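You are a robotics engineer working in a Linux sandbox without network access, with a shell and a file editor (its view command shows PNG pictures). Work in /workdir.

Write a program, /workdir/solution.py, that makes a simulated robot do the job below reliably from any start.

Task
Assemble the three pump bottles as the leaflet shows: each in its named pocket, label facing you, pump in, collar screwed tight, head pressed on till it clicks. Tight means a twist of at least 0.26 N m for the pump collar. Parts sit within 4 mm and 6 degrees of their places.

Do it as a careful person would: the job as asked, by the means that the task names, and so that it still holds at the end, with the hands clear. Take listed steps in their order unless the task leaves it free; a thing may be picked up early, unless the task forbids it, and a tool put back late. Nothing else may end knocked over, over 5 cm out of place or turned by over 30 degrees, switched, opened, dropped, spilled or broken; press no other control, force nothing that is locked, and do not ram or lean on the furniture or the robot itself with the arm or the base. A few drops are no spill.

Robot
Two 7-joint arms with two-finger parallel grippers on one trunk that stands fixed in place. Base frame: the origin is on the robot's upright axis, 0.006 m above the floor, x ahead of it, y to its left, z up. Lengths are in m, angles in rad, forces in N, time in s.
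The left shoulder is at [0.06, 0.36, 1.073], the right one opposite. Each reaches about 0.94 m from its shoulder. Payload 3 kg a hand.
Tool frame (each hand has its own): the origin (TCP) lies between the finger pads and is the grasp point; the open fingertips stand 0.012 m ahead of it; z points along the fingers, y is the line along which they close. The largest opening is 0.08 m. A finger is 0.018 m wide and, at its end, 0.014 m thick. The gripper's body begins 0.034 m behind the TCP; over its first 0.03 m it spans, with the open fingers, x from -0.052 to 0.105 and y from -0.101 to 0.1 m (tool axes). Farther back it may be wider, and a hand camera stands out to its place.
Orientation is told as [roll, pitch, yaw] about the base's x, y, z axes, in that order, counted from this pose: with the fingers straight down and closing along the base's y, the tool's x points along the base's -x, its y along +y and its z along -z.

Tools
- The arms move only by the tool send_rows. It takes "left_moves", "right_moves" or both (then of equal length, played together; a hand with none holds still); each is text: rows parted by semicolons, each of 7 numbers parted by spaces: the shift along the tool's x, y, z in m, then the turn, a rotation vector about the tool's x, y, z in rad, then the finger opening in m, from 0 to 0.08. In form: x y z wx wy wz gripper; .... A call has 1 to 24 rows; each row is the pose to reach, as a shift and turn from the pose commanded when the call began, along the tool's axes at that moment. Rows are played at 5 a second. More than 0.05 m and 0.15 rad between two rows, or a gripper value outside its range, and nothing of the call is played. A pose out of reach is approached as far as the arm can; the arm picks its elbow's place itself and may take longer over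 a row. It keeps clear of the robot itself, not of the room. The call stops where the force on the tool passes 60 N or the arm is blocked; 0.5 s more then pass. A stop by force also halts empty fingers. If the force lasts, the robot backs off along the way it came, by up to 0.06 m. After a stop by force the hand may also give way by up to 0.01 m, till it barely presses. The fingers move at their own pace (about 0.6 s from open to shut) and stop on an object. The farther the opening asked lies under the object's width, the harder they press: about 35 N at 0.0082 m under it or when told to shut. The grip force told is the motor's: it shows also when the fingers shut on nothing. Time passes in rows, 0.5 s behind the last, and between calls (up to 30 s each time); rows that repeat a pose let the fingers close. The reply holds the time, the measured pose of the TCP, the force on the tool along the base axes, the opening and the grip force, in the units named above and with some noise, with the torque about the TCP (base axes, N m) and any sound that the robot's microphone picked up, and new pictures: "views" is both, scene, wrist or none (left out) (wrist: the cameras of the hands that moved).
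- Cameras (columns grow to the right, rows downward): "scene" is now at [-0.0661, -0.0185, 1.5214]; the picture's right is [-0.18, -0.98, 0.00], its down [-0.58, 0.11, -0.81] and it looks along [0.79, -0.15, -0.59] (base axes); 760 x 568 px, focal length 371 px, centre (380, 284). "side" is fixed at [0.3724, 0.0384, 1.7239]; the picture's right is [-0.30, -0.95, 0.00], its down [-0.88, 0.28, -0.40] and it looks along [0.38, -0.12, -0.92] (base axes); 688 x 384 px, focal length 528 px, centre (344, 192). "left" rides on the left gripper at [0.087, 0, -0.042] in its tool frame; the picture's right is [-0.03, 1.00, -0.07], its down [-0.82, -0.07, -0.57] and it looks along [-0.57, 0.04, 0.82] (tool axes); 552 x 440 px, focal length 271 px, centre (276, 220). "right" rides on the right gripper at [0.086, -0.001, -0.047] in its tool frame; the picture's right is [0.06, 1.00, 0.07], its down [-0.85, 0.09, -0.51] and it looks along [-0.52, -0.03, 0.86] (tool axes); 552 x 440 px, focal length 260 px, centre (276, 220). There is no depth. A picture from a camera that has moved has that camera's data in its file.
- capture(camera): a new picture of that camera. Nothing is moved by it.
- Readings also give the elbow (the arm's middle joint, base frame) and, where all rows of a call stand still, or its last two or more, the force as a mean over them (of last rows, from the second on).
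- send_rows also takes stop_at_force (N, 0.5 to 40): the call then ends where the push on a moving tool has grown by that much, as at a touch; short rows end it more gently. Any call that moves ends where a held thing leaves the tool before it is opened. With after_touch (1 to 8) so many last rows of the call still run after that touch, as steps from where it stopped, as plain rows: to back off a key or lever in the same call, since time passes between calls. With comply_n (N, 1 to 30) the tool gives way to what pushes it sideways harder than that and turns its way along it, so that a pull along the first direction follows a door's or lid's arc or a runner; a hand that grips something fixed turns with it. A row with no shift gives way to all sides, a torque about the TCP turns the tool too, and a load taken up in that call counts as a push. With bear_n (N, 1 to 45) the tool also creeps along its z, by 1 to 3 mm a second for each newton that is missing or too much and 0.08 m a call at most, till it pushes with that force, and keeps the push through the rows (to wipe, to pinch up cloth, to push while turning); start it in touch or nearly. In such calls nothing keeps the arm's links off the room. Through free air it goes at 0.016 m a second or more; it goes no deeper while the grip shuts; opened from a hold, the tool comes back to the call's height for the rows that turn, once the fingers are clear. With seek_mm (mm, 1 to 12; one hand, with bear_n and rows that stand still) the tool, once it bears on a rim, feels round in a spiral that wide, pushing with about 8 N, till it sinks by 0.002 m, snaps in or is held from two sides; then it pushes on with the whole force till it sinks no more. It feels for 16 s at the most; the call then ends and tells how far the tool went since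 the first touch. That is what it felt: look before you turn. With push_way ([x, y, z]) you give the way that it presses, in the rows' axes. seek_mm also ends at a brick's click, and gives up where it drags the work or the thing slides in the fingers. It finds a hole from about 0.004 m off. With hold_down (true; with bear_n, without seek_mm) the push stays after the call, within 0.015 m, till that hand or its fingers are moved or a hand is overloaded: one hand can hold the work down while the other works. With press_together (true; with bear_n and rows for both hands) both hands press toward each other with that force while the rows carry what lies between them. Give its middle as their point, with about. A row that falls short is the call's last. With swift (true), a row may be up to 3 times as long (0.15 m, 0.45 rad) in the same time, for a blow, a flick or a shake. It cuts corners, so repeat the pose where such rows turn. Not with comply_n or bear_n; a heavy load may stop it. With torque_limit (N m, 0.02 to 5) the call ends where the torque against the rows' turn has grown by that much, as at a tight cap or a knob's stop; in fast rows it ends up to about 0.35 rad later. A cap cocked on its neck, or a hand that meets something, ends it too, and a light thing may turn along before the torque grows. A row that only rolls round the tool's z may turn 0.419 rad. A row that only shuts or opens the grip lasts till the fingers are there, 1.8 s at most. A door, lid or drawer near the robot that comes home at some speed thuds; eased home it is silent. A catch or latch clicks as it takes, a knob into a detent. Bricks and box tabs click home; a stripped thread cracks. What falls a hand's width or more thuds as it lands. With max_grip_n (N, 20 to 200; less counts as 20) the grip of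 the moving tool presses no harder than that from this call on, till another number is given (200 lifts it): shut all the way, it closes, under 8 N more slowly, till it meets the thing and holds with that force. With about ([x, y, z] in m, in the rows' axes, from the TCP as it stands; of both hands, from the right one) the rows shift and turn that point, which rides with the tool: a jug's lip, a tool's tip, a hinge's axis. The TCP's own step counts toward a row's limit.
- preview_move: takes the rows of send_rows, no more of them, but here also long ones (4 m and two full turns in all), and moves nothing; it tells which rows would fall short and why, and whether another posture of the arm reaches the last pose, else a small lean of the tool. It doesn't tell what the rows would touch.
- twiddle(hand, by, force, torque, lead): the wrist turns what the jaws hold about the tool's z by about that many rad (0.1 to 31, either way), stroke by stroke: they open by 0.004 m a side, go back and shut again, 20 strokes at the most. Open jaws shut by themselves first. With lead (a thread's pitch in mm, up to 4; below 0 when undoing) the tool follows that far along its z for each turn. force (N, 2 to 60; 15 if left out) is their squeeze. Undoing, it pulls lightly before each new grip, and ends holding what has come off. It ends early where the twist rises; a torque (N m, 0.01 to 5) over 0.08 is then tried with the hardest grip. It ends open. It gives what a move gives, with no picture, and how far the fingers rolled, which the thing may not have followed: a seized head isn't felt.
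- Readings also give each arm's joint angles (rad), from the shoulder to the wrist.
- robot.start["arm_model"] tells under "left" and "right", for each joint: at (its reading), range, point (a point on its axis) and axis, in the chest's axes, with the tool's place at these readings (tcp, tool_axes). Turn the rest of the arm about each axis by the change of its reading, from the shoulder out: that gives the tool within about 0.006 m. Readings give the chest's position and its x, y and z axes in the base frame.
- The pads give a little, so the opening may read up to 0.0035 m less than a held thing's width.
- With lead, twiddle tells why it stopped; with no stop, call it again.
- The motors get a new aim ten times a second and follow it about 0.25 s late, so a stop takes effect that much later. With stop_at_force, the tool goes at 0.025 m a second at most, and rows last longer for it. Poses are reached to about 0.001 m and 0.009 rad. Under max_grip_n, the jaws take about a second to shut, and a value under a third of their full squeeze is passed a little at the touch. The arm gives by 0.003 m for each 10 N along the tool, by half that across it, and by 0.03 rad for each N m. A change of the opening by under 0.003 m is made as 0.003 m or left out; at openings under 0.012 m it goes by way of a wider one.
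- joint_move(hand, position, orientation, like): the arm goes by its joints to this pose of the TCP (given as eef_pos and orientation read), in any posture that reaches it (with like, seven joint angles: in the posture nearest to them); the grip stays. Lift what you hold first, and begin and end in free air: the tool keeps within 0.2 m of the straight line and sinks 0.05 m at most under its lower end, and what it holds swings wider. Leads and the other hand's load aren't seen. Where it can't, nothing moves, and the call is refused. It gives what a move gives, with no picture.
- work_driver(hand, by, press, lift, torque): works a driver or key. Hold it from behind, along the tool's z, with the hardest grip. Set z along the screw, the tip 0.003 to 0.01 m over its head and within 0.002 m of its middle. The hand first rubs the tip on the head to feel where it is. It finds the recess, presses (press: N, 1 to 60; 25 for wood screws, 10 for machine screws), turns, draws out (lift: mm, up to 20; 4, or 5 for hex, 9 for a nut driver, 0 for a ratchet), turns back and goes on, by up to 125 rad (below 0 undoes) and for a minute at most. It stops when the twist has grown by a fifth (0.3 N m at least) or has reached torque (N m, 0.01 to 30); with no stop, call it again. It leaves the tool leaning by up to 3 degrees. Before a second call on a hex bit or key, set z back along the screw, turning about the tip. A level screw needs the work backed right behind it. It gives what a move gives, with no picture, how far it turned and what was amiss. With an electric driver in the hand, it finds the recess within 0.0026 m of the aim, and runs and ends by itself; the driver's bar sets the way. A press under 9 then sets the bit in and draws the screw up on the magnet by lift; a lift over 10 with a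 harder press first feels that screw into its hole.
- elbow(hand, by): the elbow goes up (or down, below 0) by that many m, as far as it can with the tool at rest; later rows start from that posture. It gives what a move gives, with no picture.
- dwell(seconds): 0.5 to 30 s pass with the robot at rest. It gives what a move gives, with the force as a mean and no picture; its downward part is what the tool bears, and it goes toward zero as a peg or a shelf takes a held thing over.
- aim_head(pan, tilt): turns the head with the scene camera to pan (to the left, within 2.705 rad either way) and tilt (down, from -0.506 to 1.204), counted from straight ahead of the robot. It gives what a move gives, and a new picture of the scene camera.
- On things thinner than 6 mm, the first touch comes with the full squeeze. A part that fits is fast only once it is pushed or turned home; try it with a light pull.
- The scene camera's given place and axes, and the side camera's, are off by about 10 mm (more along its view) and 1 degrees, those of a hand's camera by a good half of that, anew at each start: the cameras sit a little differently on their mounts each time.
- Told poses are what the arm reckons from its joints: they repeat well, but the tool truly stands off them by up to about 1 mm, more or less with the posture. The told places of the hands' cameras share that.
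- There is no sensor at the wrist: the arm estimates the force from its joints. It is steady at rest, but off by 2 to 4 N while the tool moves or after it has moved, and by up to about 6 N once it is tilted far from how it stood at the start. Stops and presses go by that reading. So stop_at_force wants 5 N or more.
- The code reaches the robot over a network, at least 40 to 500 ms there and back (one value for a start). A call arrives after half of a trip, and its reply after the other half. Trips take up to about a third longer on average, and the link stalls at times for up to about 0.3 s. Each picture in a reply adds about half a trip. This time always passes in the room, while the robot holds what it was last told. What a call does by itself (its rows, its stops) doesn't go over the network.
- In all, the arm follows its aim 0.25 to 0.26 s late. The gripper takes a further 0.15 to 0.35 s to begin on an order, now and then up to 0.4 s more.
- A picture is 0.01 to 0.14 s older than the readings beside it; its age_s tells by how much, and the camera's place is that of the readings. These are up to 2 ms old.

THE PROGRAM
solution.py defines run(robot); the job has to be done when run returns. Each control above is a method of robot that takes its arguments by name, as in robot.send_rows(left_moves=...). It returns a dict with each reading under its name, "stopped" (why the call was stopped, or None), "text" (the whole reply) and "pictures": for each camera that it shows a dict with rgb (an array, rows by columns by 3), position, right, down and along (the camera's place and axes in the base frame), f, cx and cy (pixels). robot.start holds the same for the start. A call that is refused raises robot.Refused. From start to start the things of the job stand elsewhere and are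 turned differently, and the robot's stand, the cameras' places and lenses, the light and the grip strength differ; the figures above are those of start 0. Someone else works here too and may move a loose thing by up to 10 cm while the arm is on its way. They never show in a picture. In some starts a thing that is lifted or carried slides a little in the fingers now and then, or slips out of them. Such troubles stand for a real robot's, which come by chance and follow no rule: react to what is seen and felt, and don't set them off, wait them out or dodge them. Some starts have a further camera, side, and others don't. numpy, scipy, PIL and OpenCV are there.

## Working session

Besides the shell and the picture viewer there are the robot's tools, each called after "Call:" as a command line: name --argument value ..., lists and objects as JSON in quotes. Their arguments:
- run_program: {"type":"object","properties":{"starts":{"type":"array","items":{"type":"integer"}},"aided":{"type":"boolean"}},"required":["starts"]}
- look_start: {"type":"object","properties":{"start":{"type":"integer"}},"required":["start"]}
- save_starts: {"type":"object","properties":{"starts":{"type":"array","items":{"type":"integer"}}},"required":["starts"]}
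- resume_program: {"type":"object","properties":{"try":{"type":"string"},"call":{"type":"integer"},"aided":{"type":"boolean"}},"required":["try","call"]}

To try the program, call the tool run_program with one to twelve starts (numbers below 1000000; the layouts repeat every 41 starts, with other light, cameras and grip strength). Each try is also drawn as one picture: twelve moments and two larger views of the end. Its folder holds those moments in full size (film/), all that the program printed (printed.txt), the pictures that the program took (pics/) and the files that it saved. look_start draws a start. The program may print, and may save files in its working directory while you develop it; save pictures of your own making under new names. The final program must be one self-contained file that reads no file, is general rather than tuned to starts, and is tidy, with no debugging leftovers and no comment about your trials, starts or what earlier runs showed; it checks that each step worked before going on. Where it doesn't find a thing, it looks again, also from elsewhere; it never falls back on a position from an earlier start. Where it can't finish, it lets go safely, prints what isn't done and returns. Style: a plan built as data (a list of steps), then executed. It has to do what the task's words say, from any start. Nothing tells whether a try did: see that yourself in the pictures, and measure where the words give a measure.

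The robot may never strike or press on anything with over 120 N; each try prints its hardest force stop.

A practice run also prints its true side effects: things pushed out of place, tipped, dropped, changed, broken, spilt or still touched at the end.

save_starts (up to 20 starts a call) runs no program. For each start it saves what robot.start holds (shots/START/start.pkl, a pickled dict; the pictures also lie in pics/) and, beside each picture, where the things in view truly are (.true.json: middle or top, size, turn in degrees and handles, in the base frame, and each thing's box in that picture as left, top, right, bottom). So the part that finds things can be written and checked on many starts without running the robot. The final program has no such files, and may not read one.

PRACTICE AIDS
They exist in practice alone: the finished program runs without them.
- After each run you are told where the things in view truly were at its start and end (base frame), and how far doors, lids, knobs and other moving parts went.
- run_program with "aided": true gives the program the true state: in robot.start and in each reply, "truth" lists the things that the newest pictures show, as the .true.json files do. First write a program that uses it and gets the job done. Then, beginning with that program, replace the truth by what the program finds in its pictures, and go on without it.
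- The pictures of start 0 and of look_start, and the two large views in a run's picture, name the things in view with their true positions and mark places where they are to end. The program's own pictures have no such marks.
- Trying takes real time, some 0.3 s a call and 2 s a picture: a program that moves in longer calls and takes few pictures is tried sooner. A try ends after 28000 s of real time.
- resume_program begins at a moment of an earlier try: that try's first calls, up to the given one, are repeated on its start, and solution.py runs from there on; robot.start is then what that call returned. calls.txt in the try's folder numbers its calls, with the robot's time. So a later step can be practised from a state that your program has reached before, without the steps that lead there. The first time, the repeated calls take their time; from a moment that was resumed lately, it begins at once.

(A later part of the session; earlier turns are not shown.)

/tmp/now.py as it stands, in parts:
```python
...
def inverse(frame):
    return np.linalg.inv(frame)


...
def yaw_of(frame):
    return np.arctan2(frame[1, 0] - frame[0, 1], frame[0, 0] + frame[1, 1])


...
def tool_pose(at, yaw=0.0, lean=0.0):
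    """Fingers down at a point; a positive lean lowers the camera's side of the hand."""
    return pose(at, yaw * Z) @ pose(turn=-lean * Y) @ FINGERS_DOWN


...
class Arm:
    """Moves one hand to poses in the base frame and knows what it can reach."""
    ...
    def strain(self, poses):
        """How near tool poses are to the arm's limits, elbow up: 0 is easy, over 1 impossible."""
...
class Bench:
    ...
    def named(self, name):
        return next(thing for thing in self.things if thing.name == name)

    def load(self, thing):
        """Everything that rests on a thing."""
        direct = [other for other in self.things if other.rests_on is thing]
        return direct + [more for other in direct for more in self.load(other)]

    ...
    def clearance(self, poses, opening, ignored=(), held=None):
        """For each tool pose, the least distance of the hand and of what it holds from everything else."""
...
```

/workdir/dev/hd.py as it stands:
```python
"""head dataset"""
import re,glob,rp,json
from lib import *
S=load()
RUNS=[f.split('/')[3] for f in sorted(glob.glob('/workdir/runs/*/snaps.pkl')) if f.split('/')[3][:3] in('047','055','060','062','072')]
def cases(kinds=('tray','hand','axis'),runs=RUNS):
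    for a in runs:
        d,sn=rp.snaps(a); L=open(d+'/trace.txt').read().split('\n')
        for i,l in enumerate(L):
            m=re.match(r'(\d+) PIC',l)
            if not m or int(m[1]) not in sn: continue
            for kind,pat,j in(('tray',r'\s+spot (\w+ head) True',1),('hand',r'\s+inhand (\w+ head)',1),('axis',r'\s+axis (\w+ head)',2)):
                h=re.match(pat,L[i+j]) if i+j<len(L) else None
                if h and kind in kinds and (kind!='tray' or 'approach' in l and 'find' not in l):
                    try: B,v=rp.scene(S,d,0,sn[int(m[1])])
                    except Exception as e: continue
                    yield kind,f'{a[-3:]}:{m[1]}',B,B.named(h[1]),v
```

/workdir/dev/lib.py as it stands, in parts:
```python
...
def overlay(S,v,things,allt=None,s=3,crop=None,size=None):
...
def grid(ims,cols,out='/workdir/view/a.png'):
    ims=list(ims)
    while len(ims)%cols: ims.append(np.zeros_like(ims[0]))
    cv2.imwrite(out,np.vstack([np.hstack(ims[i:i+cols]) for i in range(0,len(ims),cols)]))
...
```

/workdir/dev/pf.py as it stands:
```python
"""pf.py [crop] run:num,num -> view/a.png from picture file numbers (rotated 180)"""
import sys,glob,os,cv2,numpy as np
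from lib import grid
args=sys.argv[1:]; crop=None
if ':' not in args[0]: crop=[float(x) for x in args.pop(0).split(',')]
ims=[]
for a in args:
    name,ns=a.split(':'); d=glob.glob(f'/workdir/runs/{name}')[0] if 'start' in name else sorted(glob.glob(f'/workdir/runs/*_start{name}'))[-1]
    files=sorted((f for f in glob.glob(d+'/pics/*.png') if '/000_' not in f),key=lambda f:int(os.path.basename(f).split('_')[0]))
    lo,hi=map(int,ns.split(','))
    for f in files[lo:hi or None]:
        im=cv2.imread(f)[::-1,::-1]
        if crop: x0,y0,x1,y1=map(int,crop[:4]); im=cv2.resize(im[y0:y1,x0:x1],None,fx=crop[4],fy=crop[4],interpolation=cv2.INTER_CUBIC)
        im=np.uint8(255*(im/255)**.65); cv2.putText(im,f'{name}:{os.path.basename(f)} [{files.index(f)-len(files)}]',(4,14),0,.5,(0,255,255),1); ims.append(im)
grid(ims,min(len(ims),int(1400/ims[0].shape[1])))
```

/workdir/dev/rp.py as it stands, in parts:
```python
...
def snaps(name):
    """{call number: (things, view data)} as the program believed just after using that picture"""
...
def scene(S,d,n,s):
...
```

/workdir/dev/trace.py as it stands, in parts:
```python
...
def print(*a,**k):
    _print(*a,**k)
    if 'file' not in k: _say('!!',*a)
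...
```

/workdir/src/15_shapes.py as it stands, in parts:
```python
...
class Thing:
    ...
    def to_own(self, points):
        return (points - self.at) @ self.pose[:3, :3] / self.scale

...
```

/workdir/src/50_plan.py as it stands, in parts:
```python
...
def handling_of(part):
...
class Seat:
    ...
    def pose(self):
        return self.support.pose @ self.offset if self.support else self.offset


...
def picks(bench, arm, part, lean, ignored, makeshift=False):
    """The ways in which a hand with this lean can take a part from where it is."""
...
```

Call:
run_program --starts '[354,355,358,359,360,361,362,363,364,365,366,367]'

```text
start 354: the program ran to its end; ended at 1192 s after 692 calls; force stops 0; side effects: none; picture: runs/076_start354/film.png
truly, at the start (base frame, m): stone bottle holder middle [0.805, 0.123, 0.758], turned 53.0 degrees; brown shampoo bottle middle [0.661, 0.472, 0.806], turned 139.0 degrees; pump with dip tube middle [0.826, -0.152, 0.829], turned 47.0 degrees; green conditioner bottle middle [0.668, 0.331, 0.806], turned -112.0 degrees; pump with dip tube middle [0.828, -0.232, 0.829], turned 176.0 degrees; blue body wash bottle middle [0.759, 0.383, 0.806], turned 4.0 degrees; pump with dip tube middle [0.83, -0.313, 0.829], turned 166.0 degrees; pump collar middle [0.751, -0.144, 0.753], turned 2.0 degrees; pump head middle [0.665, -0.166, 0.756], turned 96.0 degrees; pump collar middle [0.765, -0.227, 0.753], turned -35.0 degrees; pump head middle [0.675, -0.219, 0.756], turned 130.0 degrees; pump collar middle [0.757, -0.294, 0.753], turned 1.0 degrees; pump head middle [0.69, -0.304, 0.756], turned 74.0 degrees; bottle tray middle [0.704, 0.388, 0.747], turned -83.0 degrees
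truly, at the end (base frame, m): stone bottle holder middle [0.664, 0.073, 0.758], turned -88.0 degrees; brown shampoo bottle middle [0.661, 0.163, 0.812], turned -89.0 degrees; pump with dip tube middle [0.666, -0.017, 0.835], turned 74.0 degrees; green conditioner bottle middle [0.664, 0.073, 0.812], turned -89.0 degrees; pump with dip tube middle [0.661, 0.163, 0.835], turned -135.0 degrees; blue body wash bottle middle [0.666, -0.017, 0.812], turned -88.0 degrees; pump with dip tube middle [0.664, 0.072, 0.835], turned -170.0 degrees; pump collar middle [0.661, 0.163, 0.87], turned -79.0 degrees; pump head middle [0.652, -0.018, 0.915], turned -87.0 degrees; pump collar middle [0.666, -0.017, 0.87], turned -137.0 degrees; pump head middle [0.65, 0.072, 0.915], turned -88.0 degrees; pump collar middle [0.664, 0.073, 0.87], turned -110.0 degrees; pump head middle [0.647, 0.162, 0.915], turned -87.0 degrees
The three bottles are assembled.
clock 1191.5 calls 692 cpu 164

start 355: the program ran to its end; ended at 1120 s after 497 calls; force stops 0; side effects: none; picture: runs/076_start355/film.png
truly, at the start (base frame, m): stone bottle holder middle [0.758, 0.249, 0.748], turned 157.0 degrees; brown shampoo bottle middle [0.754, 0.548, 0.79], turned -31.0 degrees; pump with dip tube middle [0.761, -0.009, 0.809], turned 82.0 degrees; green conditioner bottle middle [0.649, 0.607, 0.79], turned 97.0 degrees; pump with dip tube middle [0.773, -0.078, 0.809], turned 144.0 degrees; blue body wash bottle middle [0.635, 0.461, 0.79], turned 97.0 degrees; pump with dip tube middle [0.785, -0.147, 0.809], turned -22.0 degrees; pump collar middle [0.713, -0.012, 0.743], turned -73.0 degrees; pump head middle [0.615, -0.044, 0.746], turned 25.0 degrees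; pump collar middle [0.708, -0.074, 0.743], turned -36.0 degrees; pump head middle [0.645, -0.121, 0.746], turned -144.0 degrees; pump collar middle [0.733, -0.146, 0.743], turned 141.0 degrees; pump head middle [0.664, -0.168, 0.746], turned -47.0 degrees; pump tray middle [0.713, -0.088, 0.787], turned -80.0 degrees; bottle tray middle [0.709, 0.537, 0.739], turned -95.0 degrees
truly, at the end (base frame, m): stone bottle holder middle [0.623, 0.167, 0.748], turned -84.0 degrees; brown shampoo bottle middle [0.614, 0.244, 0.794], turned -84.0 degrees; pump with dip tube middle [0.614, 0.244, 0.815], turned 104.0 degrees; green conditioner bottle middle [0.623, 0.167, 0.794], turned -84.0 degrees; pump with dip tube middle [0.623, 0.167, 0.815], turned 169.0 degrees; blue body wash bottle middle [0.631, 0.089, 0.794], turned -84.0 degrees; pump with dip tube middle [0.631, 0.089, 0.815], turned -3.0 degrees; pump collar middle [0.631, 0.089, 0.845], turned -42.0 degrees; pump head middle [0.611, 0.165, 0.884], turned -82.0 degrees; pump collar middle [0.614, 0.244, 0.845], turned 3.0 degrees; pump head middle [0.736, -0.101, 0.746], turned -165.0 degrees; pump collar middle [0.623, 0.167, 0.845], turned -127.0 degrees; pump head middle [0.603, 0.243, 0.884], turned -83.0 degrees
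Trying to put the left head on: the fingers did not close on the first head.
Trying to put the left head on: no hand can bring the first head to its place.
Trying to put the right head on: no hand can bring the first head to its place.
Trying to put the right head on: no hand can bring the first head to its place.
Trying to put the right head on: no hand can bring the first head to its place.
Trying to put the right head on: no hand can bring the first head to its place.
Trying to put the right head on: no hand can bring the first head to its place.
Not done: put the right head on; press the right head home; point the right spout to the front; check the finished set.
clock 1119.5 calls 497 cpu 436

start 358: the program ran to its end; ended at 1091 s after 499 calls; force stops 0; side effects: none; picture: runs/076_start358/film.png
truly, at the start (base frame, m): stone bottle holder middle [0.778, 0.181, 0.748], turned -154.0 degrees; brown shampoo bottle middle [0.802, 0.478, 0.791], turned 33.0 degrees; pump with dip tube middle [0.758, -0.056, 0.811], turned -96.0 degrees; green conditioner bottle middle [0.685, 0.425, 0.791], turned 160.0 degrees; pump with dip tube middle [0.767, -0.127, 0.811], turned 85.0 degrees; blue body wash bottle middle [0.764, 0.557, 0.791], turned 76.0 degrees; pump with dip tube middle [0.777, -0.199, 0.811], turned -76.0 degrees; pump collar middle [0.691, -0.04, 0.743], turned 139.0 degrees; pump head middle [0.64, -0.051, 0.746], turned -54.0 degrees; pump collar middle [0.715, -0.118, 0.743], turned -94.0 degrees; pump head middle [0.628, -0.146, 0.746], turned -59.0 degrees; pump collar middle [0.702, -0.188, 0.743], turned -84.0 degrees; pump head middle [0.657, -0.227, 0.746], turned -46.0 degrees; bottle tray middle [0.766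, 0.484, 0.739], turned -118.0 degrees; pump tray middle [0.705, -0.136, 0.788], turned -82.0 degrees
truly, at the end (base frame, m): stone bottle holder middle [0.623, 0.144, 0.748], turned -87.0 degrees; brown shampoo bottle middle [0.62, 0.226, 0.796], turned -87.0 degrees; pump with dip tube middle [0.627, 0.063, 0.817], turned -90.0 degrees; green conditioner bottle middle [0.623, 0.144, 0.796], turned -87.0 degrees; pump with dip tube middle [0.62, 0.226, 0.817], turned 109.0 degrees; blue body wash bottle middle [0.627, 0.063, 0.796], turned -87.0 degrees; pump with dip tube middle [0.623, 0.143, 0.817], turned -32.0 degrees; pump collar middle [0.627, 0.063, 0.848], turned 168.0 degrees; pump head middle [0.64, -0.051, 0.746], turned -54.0 degrees; pump collar middle [0.623, 0.144, 0.848], turned -130.0 degrees; pump head middle [0.708, -0.194, 0.744], turned 3.0 degrees; pump collar middle [0.62, 0.226, 0.848], turned -45.0 degrees; pump head middle [0.657, -0.227, 0.746], turned -46.0 degrees
Trying to put the left head on: the third head is not to be found.
Trying to put the left head on: the third head is not to be found.
Trying to put the left head on: the third head is not to be found.
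Trying to put the left head on: the third head is not to be found.
Trying to put the left head on: the third head is not to be found.
Not done: put the left head on; press the left head home; point the left spout to the front; put the middle head on; press the middle head home; point the middle spout to the front; put the right head on; press the right head home; point the right spout to the front; check the finished set.
clock 1090.6 calls 499 cpu 325

start 359: the program ran to its end; ended at 1073 s after 669 calls; force stops 0; side effects: none; picture: runs/076_start359/film.png
truly, at the start (base frame, m): stone bottle holder middle [0.821, 0.021, 0.76], turned -174.0 degrees; brown shampoo bottle middle [0.787, 0.322, 0.803], turned 47.0 degrees; pump with dip tube middle [0.723, -0.169, 0.822], turned -89.0 degrees; green conditioner bottle middle [0.714, 0.226, 0.803], turned 134.0 degrees; pump with dip tube middle [0.722, -0.24, 0.822], turned 13.0 degrees; blue body wash bottle middle [0.667, 0.355, 0.803], turned -27.0 degrees; pump with dip tube middle [0.721, -0.31, 0.822], turned 99.0 degrees; pump collar middle [0.639, -0.187, 0.756], turned 178.0 degrees; pump head middle [0.602, -0.15, 0.759], turned -115.0 degrees; pump collar middle [0.677, -0.227, 0.756], turned 82.0 degrees; pump head middle [0.586, -0.265, 0.759], turned -163.0 degrees; pump collar middle [0.669, -0.307, 0.756], turned 142.0 degrees; pump head middle [0.609, -0.327, 0.759], turned -78.0 degrees; pump tray middle [0.661, -0.239, 0.8], turned -91.0 degrees; bottle tray middle [0.74, 0.293, 0.752], turned -84.0 degrees
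truly, at the end (base frame, m): stone bottle holder middle [0.611, 0.023, 0.76], turned -93.0 degrees; brown shampoo bottle middle [0.615, 0.102, 0.807], turned -93.0 degrees; pump with dip tube middle [0.611, 0.023, 0.828], turned -61.0 degrees; green conditioner bottle middle [0.611, 0.023, 0.807], turned -93.0 degrees; pump with dip tube middle [0.614, 0.102, 0.828], turned 61.0 degrees; blue body wash bottle middle [0.607, -0.055, 0.807], turned -93.0 degrees; pump with dip tube middle [0.607, -0.055, 0.828], turned 120.0 degrees; pump collar middle [0.611, 0.023, 0.858], turned 73.0 degrees; pump head middle [0.603, 0.102, 0.897], turned -94.0 degrees; pump collar middle [0.615, 0.102, 0.858], turned -33.0 degrees; pump head middle [0.596, -0.055, 0.897], turned -94.0 degrees; pump collar middle [0.607, -0.055, 0.858], turned 13.0 degrees; pump head middle [0.599, 0.024, 0.897], turned -94.0 degrees
The three bottles are assembled.
clock 1073.1 calls 669 cpu 164

start 360: the program ran to its end; ended at 887 s after 538 calls; force stops 0; side effects: none; picture: runs/076_start360/film.png
truly, at the start (base frame, m): stone bottle holder middle [0.782, 0.061, 0.749], turned 26.0 degrees; brown shampoo bottle middle [0.688, 0.348, 0.793], turned -142.0 degrees; pump with dip tube middle [0.753, -0.118, 0.813], turned 170.0 degrees; green conditioner bottle middle [0.68, 0.509, 0.793], turned -111.0 degrees; pump with dip tube middle [0.768, -0.19, 0.813], turned 148.0 degrees; blue body wash bottle middle [0.774, 0.379, 0.793], turned -100.0 degrees; pump with dip tube middle [0.784, -0.261, 0.813], turned 80.0 degrees; pump collar middle [0.681, -0.143, 0.745], turned -122.0 degrees; pump head middle [0.626, -0.146, 0.747], turned -35.0 degrees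; pump collar middle [0.72, -0.204, 0.745], turned -41.0 degrees; pump head middle [0.655, -0.221, 0.747], turned 62.0 degrees; pump collar middle [0.727, -0.258, 0.745], turned 61.0 degrees; pump head middle [0.635, -0.29, 0.747], turned 52.0 degrees; pump tray middle [0.706, -0.203, 0.79], turned -78.0 degrees; bottle tray middle [0.722, 0.409, 0.739], turned -94.0 degrees
truly, at the end (base frame, m): stone bottle holder middle [0.612, 0.101, 0.749], turned -94.0 degrees; brown shampoo bottle middle [0.618, 0.183, 0.798], turned -95.0 degrees; pump with dip tube middle [0.606, 0.019, 0.819], turned 173.0 degrees; green conditioner bottle middle [0.613, 0.101, 0.798], turned -94.0 degrees; pump with dip tube middle [0.619, 0.183, 0.819], turned 175.0 degrees; blue body wash bottle middle [0.606, 0.019, 0.798], turned -94.0 degrees; pump with dip tube middle [0.613, 0.1, 0.819], turned 110.0 degrees; pump collar middle [0.618, 0.183, 0.851], turned -27.0 degrees; pump head middle [0.606, 0.184, 0.891], turned -94.0 degrees; pump collar middle [0.606, 0.019, 0.851], turned 30.0 degrees; pump head middle [0.601, 0.101, 0.891], turned -95.0 degrees; pump collar middle [0.613, 0.101, 0.851], turned 144.0 degrees; pump head middle [0.593, 0.02, 0.891], turned -94.0 degrees
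The three bottles are assembled.
clock 886.6 calls 538 cpu 126

start 361: the program ran to its end; ended at 1102 s after 664 calls; force stops 0; side effects: none; picture: runs/076_start361/film.png
truly, at the start (base frame, m): stone bottle holder middle [0.769, 0.103, 0.755], turned -160.0 degrees; brown shampoo bottle middle [0.785, 0.386, 0.801], turned -127.0 degrees; pump with dip tube middle [0.791, -0.136, 0.823], turned 120.0 degrees; green conditioner bottle middle [0.745, 0.474, 0.801], turned 75.0 degrees; pump with dip tube middle [0.779, -0.212, 0.823], turned 137.0 degrees; blue body wash bottle middle [0.66, 0.352, 0.801], turned -131.0 degrees; pump with dip tube middle [0.767, -0.288, 0.823], turned -49.0 degrees; pump collar middle [0.732, -0.116, 0.75], turned -120.0 degrees; pump head middle [0.649, -0.1, 0.753], turned 17.0 degrees; pump collar middle [0.692, -0.213, 0.75], turned 47.0 degrees; pump head middle [0.648, -0.182, 0.753], turned -79.0 degrees; pump collar middle [0.7, -0.291, 0.75], turned -50.0 degrees; pump head middle [0.615, -0.256, 0.753], turned 37.0 degrees; pump tray middle [0.713, -0.201, 0.798], turned -99.0 degrees; bottle tray middle [0.734, 0.413, 0.744], turned -115.0 degrees
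truly, at the end (base frame, m): stone bottle holder middle [0.615, 0.114, 0.755], turned -92.0 degrees; brown shampoo bottle middle [0.618, 0.2, 0.806], turned -93.0 degrees; pump with dip tube middle [0.612, 0.028, 0.829], turned 132.0 degrees; green conditioner bottle middle [0.615, 0.114, 0.806], turned -92.0 degrees; pump with dip tube middle [0.618, 0.2, 0.829], turned -170.0 degrees; blue body wash bottle middle [0.612, 0.028, 0.806], turned -93.0 degrees; pump with dip tube middle [0.615, 0.113, 0.829], turned -19.0 degrees; pump collar middle [0.612, 0.028, 0.862], turned -162.0 degrees; pump head middle [0.599, 0.028, 0.905], turned -89.0 degrees; pump collar middle [0.618, 0.2, 0.862], turned 18.0 degrees; pump head middle [0.605, 0.201, 0.905], turned -91.0 degrees; pump collar middle [0.615, 0.114, 0.862], turned -114.0 degrees; pump head middle [0.602, 0.114, 0.905], turned -92.0 degrees
Trying to stand the middle bottle in its pocket: the label does not face the front.
The three bottles are assembled.
clock 1102.2 calls 664 cpu 179

start 362: the program ran to its end; ended at 1063 s after 624 calls; force stops 0; side effects: none; picture: runs/076_start362/film.png
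truly, at the start (base frame, m): stone bottle holder middle [0.785, 0.122, 0.754], turned 99.0 degrees; brown shampoo bottle middle [0.63, 0.335, 0.801], turned -6.0 degrees; pump with dip tube middle [0.81, -0.154, 0.824], turned -3.0 degrees; green conditioner bottle middle [0.722, 0.416, 0.801], turned -33.0 degrees; pump with dip tube middle [0.792, -0.232, 0.824], turned -49.0 degrees; blue body wash bottle middle [0.646, 0.476, 0.801], turned 96.0 degrees; pump with dip tube middle [0.775, -0.31, 0.824], turned -103.0 degrees; pump collar middle [0.726, -0.149, 0.749], turned 7.0 degrees; pump head middle [0.651, -0.121, 0.752], turned 106.0 degrees; pump collar middle [0.711, -0.229, 0.749], turned 132.0 degrees; pump head middle [0.644, -0.196, 0.752], turned -41.0 degrees; pump collar middle [0.717, -0.293, 0.749], turned 64.0 degrees; pump head middle [0.618, -0.287, 0.752], turned -14.0 degrees; pump tray middle [0.725, -0.217, 0.798], turned -103.0 degrees; bottle tray middle [0.679, 0.427, 0.742], turned -84.0 degrees
truly, at the end (base frame, m): stone bottle holder middle [0.596, 0.118, 0.754], turned -87.0 degrees; brown shampoo bottle middle [0.592, 0.208, 0.807], turned -88.0 degrees; pump with dip tube middle [0.601, 0.03, 0.83], turned 12.0 degrees; green conditioner bottle middle [0.596, 0.118, 0.807], turned -87.0 degrees; pump with dip tube middle [0.592, 0.207, 0.83], turned 18.0 degrees; blue body wash bottle middle [0.6, 0.029, 0.807], turned -88.0 degrees; pump with dip tube middle [0.596, 0.118, 0.83], turned -76.0 degrees; pump collar middle [0.592, 0.208, 0.865], turned -26.0 degrees; pump head middle [0.582, 0.117, 0.909], turned -88.0 degrees; pump collar middle [0.596, 0.118, 0.865], turned 101.0 degrees; pump head middle [0.578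, 0.207, 0.909], turned -88.0 degrees; pump collar middle [0.6, 0.029, 0.865], turned 16.0 degrees; pump head middle [0.587, 0.029, 0.909], turned -86.0 degrees; bottle tray middle [0.679, 0.427, 0.742], turned -84.0 degrees
The three bottles are assembled.
clock 1063.4 calls 624 cpu 145

start 363: the program ran to its end; ended at 975 s after 648 calls; force stops 0; side effects: none; picture: runs/076_start363/film.png
truly, at the start (base frame, m): stone bottle holder middle [0.734, 0.178, 0.759], turned 169.0 degrees; brown shampoo bottle middle [0.735, 0.398, 0.804], turned -57.0 degrees; pump with dip tube middle [0.762, -0.048, 0.825], turned 149.0 degrees; green conditioner bottle middle [0.62, 0.473, 0.804], turned 74.0 degrees; pump with dip tube middle [0.763, -0.123, 0.825], turned -94.0 degrees; blue body wash bottle middle [0.636, 0.344, 0.804], turned -18.0 degrees; pump with dip tube middle [0.764, -0.198, 0.825], turned 127.0 degrees; pump collar middle [0.698, -0.067, 0.755], turned -115.0 degrees; pump head middle [0.62, -0.026, 0.757], turned -81.0 degrees; pump collar middle [0.679, -0.126, 0.755], turned 137.0 degrees; pump head middle [0.619, -0.112, 0.757], turned 11.0 degrees; pump collar middle [0.679, -0.197, 0.755], turned 177.0 degrees; pump head middle [0.621, -0.178, 0.757], turned 173.0 degrees; pump tray middle [0.699, -0.124, 0.801], turned -89.0 degrees; bottle tray middle [0.675, 0.4, 0.749], turned -98.0 degrees
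truly, at the end (base frame, m): stone bottle holder middle [0.569, 0.149, 0.759], turned -85.0 degrees; brown shampoo bottle middle [0.561, 0.232, 0.809], turned -85.0 degrees; pump with dip tube middle [0.577, 0.065, 0.831], turned 161.0 degrees; green conditioner bottle middle [0.569, 0.148, 0.809], turned -85.0 degrees; pump with dip tube middle [0.561, 0.232, 0.831], turned -42.0 degrees; blue body wash bottle middle [0.577, 0.065, 0.809], turned -85.0 degrees; pump with dip tube middle [0.569, 0.148, 0.831], turned 167.0 degrees; pump collar middle [0.577, 0.065, 0.863], turned 179.0 degrees; pump head middle [0.557, 0.148, 0.904], turned -86.0 degrees; pump collar middle [0.569, 0.148, 0.863], turned 83.0 degrees; pump head middle [0.549, 0.231, 0.904], turned -86.0 degrees; pump collar middle [0.561, 0.232, 0.863], turned 126.0 degrees; pump head middle [0.564, 0.064, 0.904], turned -86.0 degrees; bottle tray middle [0.675, 0.4, 0.749], turned -98.0 degrees
The three bottles are assembled.
clock 974.9 calls 648 cpu 156

start 364: the program ran to its end; ended at 961 s after 637 calls; force stops 0; side effects: none; picture: runs/076_start364/film.png
truly, at the start (base frame, m): stone bottle holder middle [0.875, 0.085, 0.763], turned 87.0 degrees; brown shampoo bottle middle [0.72, 0.466, 0.806], turned 117.0 degrees; pump with dip tube middle [0.825, -0.154, 0.826], turned -32.0 degrees; green conditioner bottle middle [0.789, 0.342, 0.806], turned 71.0 degrees; pump with dip tube middle [0.804, -0.223, 0.826], turned -151.0 degrees; blue body wash bottle middle [0.656, 0.329, 0.806], turned 81.0 degrees; pump with dip tube middle [0.783, -0.292, 0.826], turned 101.0 degrees; pump collar middle [0.768, -0.126, 0.758], turned 18.0 degrees; pump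 head middle [0.708, -0.127, 0.761], turned 63.0 degrees; pump collar middle [0.734, -0.186, 0.758], turned 10.0 degrees; pump head middle [0.693, -0.191, 0.761], turned -166.0 degrees; pump collar middle [0.717, -0.293, 0.758], turned 46.0 degrees; pump head middle [0.656, -0.271, 0.761], turned -50.0 degrees; pump tray middle [0.744, -0.205, 0.803], turned -107.0 degrees; bottle tray middle [0.736, 0.388, 0.754], turned -112.0 degrees
truly, at the end (base frame, m): stone bottle holder middle [0.639, 0.095, 0.763], turned -87.0 degrees; brown shampoo bottle middle [0.635, 0.176, 0.811], turned -88.0 degrees; pump with dip tube middle [0.643, 0.015, 0.832], turned -12.0 degrees; green conditioner bottle middle [0.639, 0.095, 0.811], turned -87.0 degrees; pump with dip tube middle [0.635, 0.176, 0.832], turned -92.0 degrees; blue body wash bottle middle [0.643, 0.015, 0.811], turned -88.0 degrees; pump with dip tube middle [0.639, 0.095, 0.832], turned 124.0 degrees; pump collar middle [0.639, 0.095, 0.863], turned -31.0 degrees; pump head middle [0.631, 0.014, 0.902], turned -87.0 degrees; pump collar middle [0.635, 0.176, 0.863], turned -26.0 degrees; pump head middle [0.627, 0.095, 0.903], turned -88.0 degrees; pump collar middle [0.643, 0.015, 0.863], turned -63.0 degrees; pump head middle [0.623, 0.176, 0.903], turned -87.0 degrees
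The three bottles are assembled.
clock 961.4 calls 637 cpu 146

start 365: the program ran to its end; ended at 933 s after 474 calls; force stops 1, the hardest at 60 N; side effects: none; picture: runs/076_start365/film.png
truly, at the start (base frame, m): stone bottle holder middle [0.749, 0.127, 0.768], turned 175.0 degrees; brown shampoo bottle middle [0.625, 0.381, 0.814], turned 122.0 degrees; pump with dip tube middle [0.775, -0.11, 0.837], turned -129.0 degrees; green conditioner bottle middle [0.697, 0.55, 0.814], turned 34.0 degrees; pump with dip tube middle [0.77, -0.187, 0.837], turned 141.0 degrees; blue body wash bottle middle [0.747, 0.427, 0.814], turned -69.0 degrees; pump with dip tube middle [0.764, -0.265, 0.837], turned 97.0 degrees; pump collar middle [0.696, -0.125, 0.763], turned 22.0 degrees; pump head middle [0.642, -0.084, 0.766], turned 0.0 degrees; pump collar middle [0.69, -0.18, 0.763], turned 97.0 degrees; pump head middle [0.633, -0.168, 0.766], turned -177.0 degrees; pump collar middle [0.682, -0.255, 0.763], turned -78.0 degrees; pump head middle [0.632, -0.282, 0.766], turned 62.0 degrees; pump tray middle [0.702, -0.182, 0.812], turned -94.0 degrees
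truly, at the end (base frame, m): stone bottle holder middle [0.581, 0.124, 0.768], turned -83.0 degrees; brown shampoo bottle middle [0.57, 0.21, 0.82], turned -83.0 degrees; pump with dip tube middle [0.592, 0.038, 0.843], turned -107.0 degrees; green conditioner bottle middle [0.581, 0.123, 0.82], turned -83.0 degrees; pump with dip tube middle [0.57, 0.21, 0.843], turned -161.0 degrees; blue body wash bottle middle [0.592, 0.038, 0.82], turned -83.0 degrees; pump with dip tube middle [0.58, 0.123, 0.843], turned 124.0 degrees; pump collar middle [0.592, 0.038, 0.877], turned 150.0 degrees; pump head middle [0.556, 0.209, 0.92], turned -83.0 degrees; pump collar middle [0.581, 0.123, 0.877], turned -169.0 degrees; pump head middle [0.567, 0.122, 0.92], turned -83.0 degrees; pump collar middle [0.57, 0.21, 0.877], turned 61.0 degrees; pump head middle [0.579, 0.036, 0.92], turned -80.0 degrees; bottle tray middle [0.691, 0.458, 0.757], turned -114.0 degrees
The three bottles are assembled.
clock 933.1 calls 474 cpu 129

start 366: the program ran to its end; ended at 1279 s after 655 calls; force stops 0; side effects: none; picture: runs/076_start366/film.png
truly, at the start (base frame, m): stone bottle holder middle [0.794, 0.123, 0.749], turned -28.0 degrees; brown shampoo bottle middle [0.662, 0.327, 0.791], turned -29.0 degrees; pump with dip tube middle [0.789, -0.132, 0.81], turned -163.0 degrees; green conditioner bottle middle [0.722, 0.416, 0.791], turned -104.0 degrees; pump with dip tube middle [0.792, -0.202, 0.81], turned -81.0 degrees; blue body wash bottle middle [0.601, 0.459, 0.791], turned -114.0 degrees; pump with dip tube middle [0.795, -0.271, 0.81], turned -173.0 degrees; pump collar middle [0.714, -0.125, 0.745], turned 54.0 degrees; pump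 head middle [0.657, -0.124, 0.747], turned 55.0 degrees; pump collar middle [0.745, -0.192, 0.745], turned -144.0 degrees; pump head middle [0.682, -0.187, 0.747], turned 114.0 degrees; pump collar middle [0.71, -0.261, 0.745], turned 62.0 degrees; pump head middle [0.655, -0.272, 0.747], turned 13.0 degrees; pump tray middle [0.732, -0.205, 0.788], turned -87.0 degrees; bottle tray middle [0.678, 0.396, 0.741], turned -77.0 degrees
truly, at the end (base frame, m): stone bottle holder middle [0.615, 0.078, 0.749], turned -91.0 degrees; brown shampoo bottle middle [0.617, 0.156, 0.795], turned -91.0 degrees; pump with dip tube middle [0.614, 0.001, 0.815], turned -133.0 degrees; green conditioner bottle middle [0.616, 0.079, 0.795], turned -91.0 degrees; pump with dip tube middle [0.616, 0.156, 0.815], turned -38.0 degrees; blue body wash bottle middle [0.615, 0.001, 0.795], turned -91.0 degrees; pump with dip tube middle [0.615, 0.078, 0.815], turned -152.0 degrees; pump collar middle [0.616, 0.079, 0.845], turned 9.0 degrees; pump head middle [0.603, 0.001, 0.884], turned -90.0 degrees; pump collar middle [0.615, 0.001, 0.845], turned 119.0 degrees; pump head middle [0.604, 0.156, 0.884], turned -91.0 degrees; pump collar middle [0.617, 0.156, 0.845], turned -11.0 degrees; pump head middle [0.603, 0.078, 0.884], turned -90.0 degrees; bottle tray middle [0.678, 0.396, 0.741], turned -77.0 degrees
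Trying to set the holder with its name plates to the front: the holder slipped out of the fingers.
Trying to press the right head home: the head does not go home.
The three bottles are assembled.
clock 1278.3 calls 655 cpu 165

start 367: the program ran to its end; ended at 830 s after 481 calls; force stops 2, the hardest at 64 N; side effects: none; picture: runs/076_start367/film.png
truly, at the start (base frame, m): stone bottle holder middle [0.822, 0.139, 0.756], turned -4.0 degrees; brown shampoo bottle middle [0.835, 0.334, 0.803], turned -108.0 degrees; pump with dip tube middle [0.777, -0.127, 0.826], turned 118.0 degrees; green conditioner bottle middle [0.736, 0.28, 0.803], turned -63.0 degrees; pump with dip tube middle [0.792, -0.206, 0.826], turned 169.0 degrees; blue body wash bottle middle [0.746, 0.433, 0.803], turned -103.0 degrees; pump with dip tube middle [0.806, -0.284, 0.826], turned -158.0 degrees; pump collar middle [0.69, -0.124, 0.751], turned -81.0 degrees; pump head middle [0.626, -0.134, 0.754], turned -160.0 degrees; pump collar middle [0.72, -0.231, 0.751], turned 136.0 degrees; pump head middle [0.64, -0.249, 0.754], turned -132.0 degrees; pump collar middle [0.736, -0.313, 0.751], turned 103.0 degrees; pump head middle [0.647, -0.33, 0.754], turned -20.0 degrees; pump tray middle [0.724, -0.218, 0.801], turned -80.0 degrees
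truly, at the end (base frame, m): stone bottle holder middle [0.658, 0.086, 0.756], turned -98.0 degrees; brown shampoo bottle middle [0.67, 0.174, 0.809], turned -98.0 degrees; pump with dip tube middle [0.659, 0.086, 0.832], turned 143.0 degrees; green conditioner bottle middle [0.658, 0.086, 0.809], turned -98.0 degrees; pump with dip tube middle [0.67, 0.174, 0.832], turned -168.0 degrees; blue body wash bottle middle [0.646, -0.003, 0.809], turned -97.0 degrees; pump with dip tube middle [0.645, -0.003, 0.832], turned -138.0 degrees; pump collar middle [0.646, -0.003, 0.867], turned 47.0 degrees; pump head middle [0.657, 0.176, 0.911], turned -98.0 degrees; pump collar middle [0.67, 0.174, 0.867], turned -160.0 degrees; pump head middle [0.645, 0.088, 0.911], turned -98.0 degrees; pump collar middle [0.658, 0.086, 0.867], turned -167.0 degrees; pump head middle [0.632, -0.001, 0.911], turned -98.0 degrees
The three bottles are assembled.
clock 830.0 calls 481 cpu 155
```

```bash
cd /workdir && cat tr.sh; ./tr.sh 358 14 60 | cut -c1-210 | head -50; echo; ./tr.sh 355 14 60 | cut -c1-210 | head -50
```

```text
#!/bin/bash
# tr.sh start step [nsteps] [all]
d=$(ls -d /workdir/runs/*_start$1 2>/dev/null| tail -1); [ -d /workdir/runs/$1 ] && d=/workdir/runs/$1
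F="travel\|park\|PIC\|\.move\|release\|plan \|\.roll"; [ -n "$4" ] && F="zzz"
sed -n "/== STEP $2 /,/== STEP $(($2+${3:-1})) /p" $d/trace.txt | sed 's/the [a-z]* tool went since the first touch//; s/stopped in row [0-9]* ([a-z]* hand)//; s/; the commanded pose.*//; s/, / /g; s/  */ /g; s/ [0-9.]*s$//' | awk '/PIC/{p=$1} /^ (spot|inhand)/{$0=p $0} {print}' | grep -v "$F" | cut -c1-210
== STEP 14 put the left head on after call 468
470 spot third head False 0.18 moved [0. 0. 0.] 0.0 no truth
476 spot third head False 0.55 moved [0. 0. 0.] 0.0 no truth
476 spot third head False 0.77 moved [0. 0. 0.] 0.0 no truth
!! Trying to put the left head on: the third head is not to be found.
477 924.5 r back_off.feel [0.5817 -0.0894 1.0652] [0.003 0.094 -0.6] F [-0.4 -0.4 -1.9] M -0.01 w 0.08 0
481 spot third head False 0.60 moved [0. 0. 0.] 0.0 no truth
481 spot third head False 0.75 moved [0. 0. 0.] 0.0 no truth
!! Trying to put the left head on: the third head is not to be found.
482 965.3 r back_off.feel [0.5668 -0.1152 1.0652] [-0.005 0.093 -0.203] F [0.4 -0.4 -2.1] M 0.12 w 0.08 0
486 spot third head False 0.58 moved [0. 0. 0.] 0.0 no truth
486 spot third head False 0.78 moved [0. 0. 0.] 0.0 no truth
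!! Trying to put the left head on: the third head is not to be found.
487 1004.6 r back_off.feel [0.6278 -0.1054 1.0729] [0.003 0.243 -1.002] F [0.1 -1.0 -2.3] M 0.12 w 0.08 0
491 spot third head False 0.54 moved [0. 0. 0.] 0.0 no truth
491 spot third head False 0.77 moved [0. 0. 0.] 0.0 no truth
!! Trying to put the left head on: the third head is not to be found.
492 1045.6 r back_off.feel [0.5816 -0.0894 1.0644] [-0.004 0.089 -0.604] F [0.4 -0.4 -1.8] M 0.12 w 0.08 0
496 spot third head False 0.60 moved [0. 0. 0.] 0.0 no truth
496 spot third head False 0.75 moved [0. 0. 0.] 0.0 no truth
!! Trying to put the left head on: the third head is not to be found.
497 1086.4 r back_off.feel [0.5662 -0.1152 1.0646] [-0.002 0.087 -0.199] F [0.2 -0.8 -1.9] M 0.03 w 0.08 0
!! Not done: put the left head on; press the left head home; point the left spout to the front; put the middle head on; press the middle head home; point the middle spout to the front; put the right head on; pr
!! clock 1090.6 calls 499 cpu 325

== STEP 14 put the left head on after call 423
425 spot first head True 0.74 moved [-0. 0. -0.] 0.0 no truth
427 825.4 l take.reach.feel [0.6516 -0.1299 0.7543] [0.0 -0.001 -0.433] F [-0.1 0.9 0.9] M 0.13 w 0.0325 0
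428 827.0 l bring.take.grip [0.6517 -0.1298 0.7544] [0.0 -0.001 -0.433] F [-0.1 0.8 1.0] M 0.13 w 0.0 31
!! Trying to put the left head on: the fingers did not close on the first head.
430 832.0 l back_off.feel [0.652 -0.1295 0.8246] [0.0 -0.001 -0.433] F [-0.4 0.2 -3.0] M -0.14 w 0.0261 0
436 spot first head True 0.73 moved [89.6 18.7 0. ] -21.7 no truth
!! Trying to put the left head on: no hand can bring the first head to its place.
437 878.7 r back_off.feel [0.5914 -0.0822 1.0672] [0.004 0.197 -0.6] F [1.0 -1.9 -0.7] M -0.03 w 0.08 0
439 spot second head True 0.68 moved [ 0. 0. -0.] -0.0 no truth
441 895.9 r take.reach.feel [0.6728 -0.1589 0.7535] [0.0 -0.3 0.744] F [-0.5 0.3 -0.7] M 0.09 w 0.0322 0
442 897.1 r bring.take.grip [0.6728 -0.159 0.7538] [0.0 -0.3 0.744] F [-0.5 0.5 -0.6] M 0.08 w 0.022 45
445 inhand second head 0.60 [-0. -0.2 -0.1] [-0. -0. -0.] no truth
445 spot holder True 0.75 moved [0.3 0. 0. ] -0.4 no truth
445 spot brown bottle True 0.80 moved [0.5 0.2 0. ] 0.0 no truth
449 910.4 r push_onto_stem.touch.feel [0.6153 0.2506 0.9003] [0.0 -0.3 0.097] F [0.8 -1.5 -4.2] M 0.18 w 0.022 45 TOUCH
451 913.9 r push_onto_stem.touch.feel [0.6152 0.245 0.8993] [0.0 -0.3 0.108] F [0.5 -1.9 0.9] M 0.06 w 0.022 45 TOUCH
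452 919.0 r push_onto_stem.shove.feel [0.6147 0.2443 0.8917] [0.005 -0.312 0.108] F [0.7 0.7 1.0] M -0.01 w 0.022 45 heard: snap TOUCH
455 spot holder True 0.71 moved [0.4 0. 0. ] -0.1 no truth
 axis second head 0.62 [-0. 0.1 0.7] 0.3 no truth
== STEP 15 press the left head home after call 456
461 937.1 l press_head.feel [0.6156 0.2452 0.9065] [0.0 0.002 0.105] F [-0.4 -0.3 0.5] M 0.09 w 0.0 23 TOUCH
462 940.5 l press_head.shove.feel [0.6166 0.2451 0.9064] [-0.002 -0.005 0.105] F [-0.9 -0.2 4.5] M 0.14 w 0.0 23 TOUCH
464 spot holder True 0.72 moved [-1. -0.4 0. ] 0.4 no truth
 axis second head 0.65 [0. 0. 0.] -0.1 no truth
== STEP 16 point the left spout to the front after call 464
== STEP 17 put the middle head on after call 464
468 spot third head True 0.66 moved [ 0. -0. -0.] -0.0 no truth
470 968.7 r take.reach.feel [0.6098 -0.033 0.7539] [-0.002 0.0 1.754] F [0.6 0.3 -2.9] M 0.08 w 0.0322 0
471 974.4 r bring.take.grip [0.6095 -0.033 0.7542] [-0.007 -0.002 1.742] F [-1.1 -1.2 -0.4] M 0.01 w 0.0246 45
474 inhand third head 0.55 [-0. 0.8 1.8] [ 0.1 -0.5 4.2] no truth
474 spot holder True 0.70 moved [1.4 0.2 0. ] -0.3 no truth
474 spot green bottle True 0.70 moved [-0.7 -0. 0. ] 0.0 no truth
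476 inhand third head 0.59 [ 0. -0.4 -0.2] [-0. 0. -0.] no truth
476 spot holder True 0.70 moved [-0. 0. 0.] 0.1 no truth
476 spot green bottle True 0.71 moved [-0.9 -0. 0. ] 0.0 no truth
479 990.8 r push_onto_stem.touch.feel [0.6236 0.171 0.902] [-0.003 0.011 -0.081] F [-1.1 -1.4 -0.6] M 0.02 w 0.022 46 TOUCH
481 994.4 r push_onto_stem.touch.feel [0.6229 0.1674 0.9] [-0.009 0.003 -0.072] F [-0.2 -0.2 -0.7] M -0.1 w 0.022 45 TOUCH
482 998.9 r push_onto_stem.shove.feel [0.6226 0.1671 0.8937] [-0.003 -0.004 -0.071] F [1.0 -1.9 1.8] M -0.04 w 0.022 45 heard: snap TOUCH
485 spot holder True 0.68 moved [-0.1 0. 0. ] 0.1 no truth
 axis third head 0.68 [ 0. -0.3 0.4] 2.8 no truth
== STEP 18 press the middle head home after call 486
489 1008.9 r press_head.feel [0.6243 0.1669 0.9068] [0.005 -0.007 0.11] F [0.3 -1.2 5.7] M 0.03 w 0.0 33
490 1013.0 r press_head.shove.feel [0.6252 0.168 0.9067] [0.014 -0.012 0.11] F [1.1 -1.0 2.5] M -0.07 w 0.0 33 TOUCH
492 spot holder True 0.72 moved [0.4 0.5 0. ] -0.2 no truth
 axis third head 0.69 [0. 0.1 0.1] 1.9 no truth
== STEP 19 point the middle spout to the front after call 492
== STEP 20 put the right head on after call 492
!! Trying to put the right head on: no hand can bring the first head to its place.
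494 1050.0 r back_off.feel [0.6225 0.1674 1.0049] [-0.007 0.007 0.101] F [2.5 0.8 -2.1] M -0.04 w 0.0261 0
```

```bash
cd /workdir/dev && python pf.py 0,0,552,440,0.83 076_start358:-12,-6
```

```text
(no output)
```

View /workdir/view/a.png

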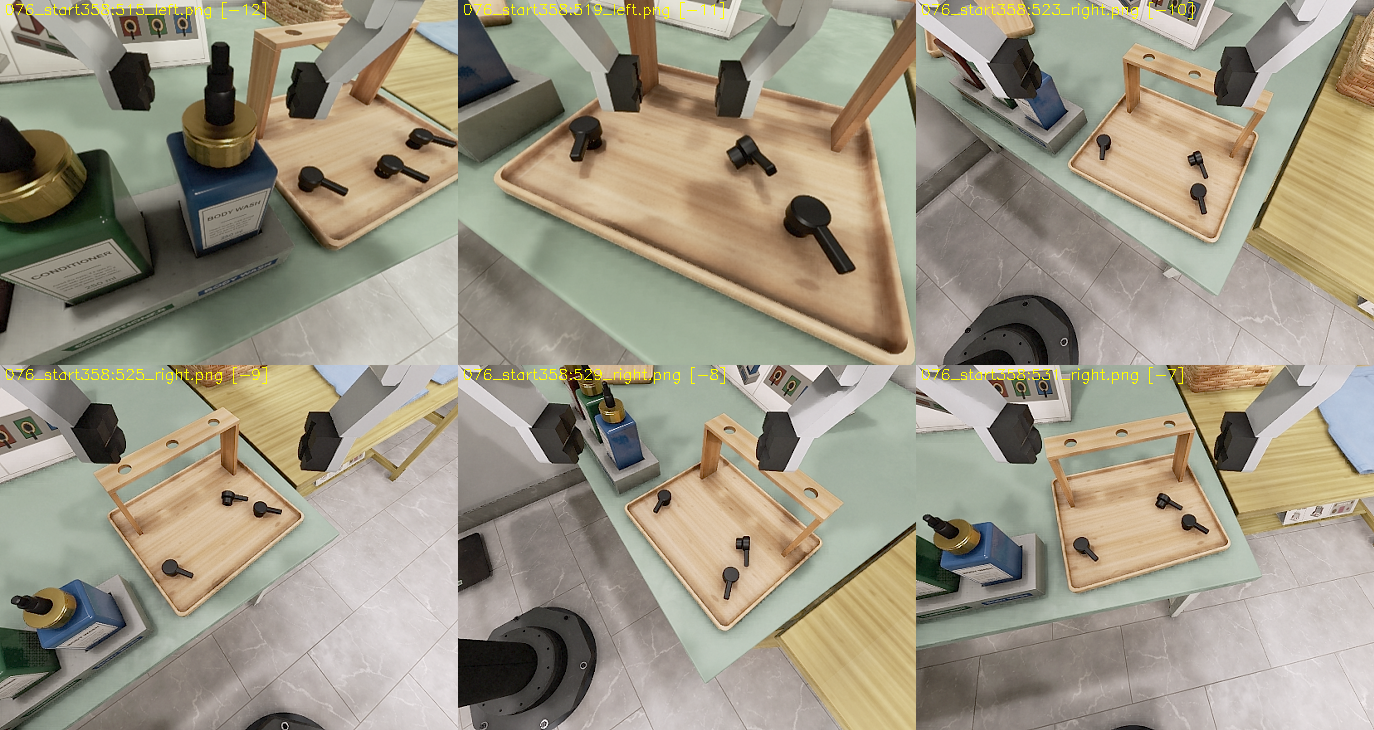

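```bash
cd /workdir/dev && (python -c "import rp; rp.snaps('076_start355')" > /tmp/a0 2>&1 & python -c "import rp; rp.snaps('076_start358')" > /tmp/a1 2>&1; wait); cat /tmp/a0 /tmp/a1; cat > z22.py <<'EOF'
from hd import *
d,sn=rp.snaps('076_start355'); B,v=rp.scene(S,d,0,sn[492])
class R: start=pickle.load(open(d+'/log.pkl','rb'))[0]
A=S.Arm(R,'left'),S.Arm(R,'right'); h=B.named('first head'); print(B.tray.to_own(h.at),S.yaw_of(S.inverse(B.tray.pose)@h.pose),B.scale)
for hold in S.handling_of(h).holds[20:]:
  for arm in A:
    o=[]
    for lean in (0,.2,-.2,.4,-.4,.6,-.6):
        g=h.pose@S.tool_pose(hold.at,hold.yaw,hold.lean+lean)
        o.append((arm.strain(g),1e3*B.clearance([g],hold.width+.009,(h,))[0]))
    if any(s<1 and c>-5 for s,c in o): print(arm.side[0],'%.3f %.2f'%(hold.width,hold.yaw),' | '.join('s%.1f c%.0f'%x for x in o))
print([(p.arm.side,round(p.cost,1)) for a in A for l in S.LEANS for p in S.picks(B,a,h,l,(h,),True)])
B,v=rp.scene(S,d,0,sn[436]); grid([overlay(S,v,B.things,s=2)],1)
EOF
python z22.py
```

```text
[0.029  0.0229 0.005 ] -1.4927398836788244 0.9331952448113067
l 0.047 -0.36 s1.7 c-16 | s2.7 c-19 | s0.8 c-12 | s3.8 c-19 | s0.1 c-12 | s5.0 c-22 | s0.0 c4
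r 0.047 -0.36 s0.0 c-16 | s0.1 c-19 | s0.0 c-12 | s1.2 c-19 | s0.0 c-12 | s2.4 c-22 | s0.4 c4
l 0.047 -0.18 s1.7 c-13 | s2.6 c-19 | s0.9 c-12 | s3.6 c-22 | s0.3 c-10 | s4.6 c-20 | s0.0 c4
r 0.047 -0.18 s0.1 c-13 | s0.2 c-19 | s0.0 c-12 | s1.4 c-22 | s0.1 c-10 | s2.6 c-20 | s0.8 c4
l 0.047 0.00 s1.7 c-12 | s2.5 c-22 | s1.0 c-12 | s3.3 c-19 | s0.5 c-9 | s4.2 c-16 | s0.2 c5
l 0.047 0.18 s1.7 c-21 | s2.3 c-19 | s1.2 c-14 | s3.0 c-19 | s0.8 c-11 | s3.7 c-17 | s0.6 c-0
l 0.047 2.78 s1.7 c-16 | s0.8 c-10 | s2.7 c-19 | s0.1 c-2 | s3.8 c-19 | s0.0 c-11 | s5.0 c-22
r 0.047 2.78 s0.0 c-16 | s0.0 c-10 | s0.1 c-19 | s0.0 c-2 | s1.2 c-19 | s0.4 c-11 | s2.4 c-22
l 0.047 2.96 s1.7 c-13 | s0.9 c-2 | s2.6 c-19 | s0.3 c-1 | s3.6 c-22 | s0.0 c-14 | s4.6 c-20
r 0.047 2.96 s0.0 c-13 | s0.0 c-2 | s0.2 c-19 | s0.1 c-1 | s1.4 c-22 | s0.8 c-14 | s2.6 c-20
l 0.047 3.14 s1.7 c-12 | s1.0 c-2 | s2.5 c-22 | s0.5 c-1 | s3.3 c-19 | s0.2 c-14 | s4.2 c-16
r 0.047 3.14 s0.0 c-12 | s0.0 c-2 | s0.2 c-22 | s0.2 c-1 | s1.5 c-19 | s1.1 c-14 | s2.7 c-16
[]
```

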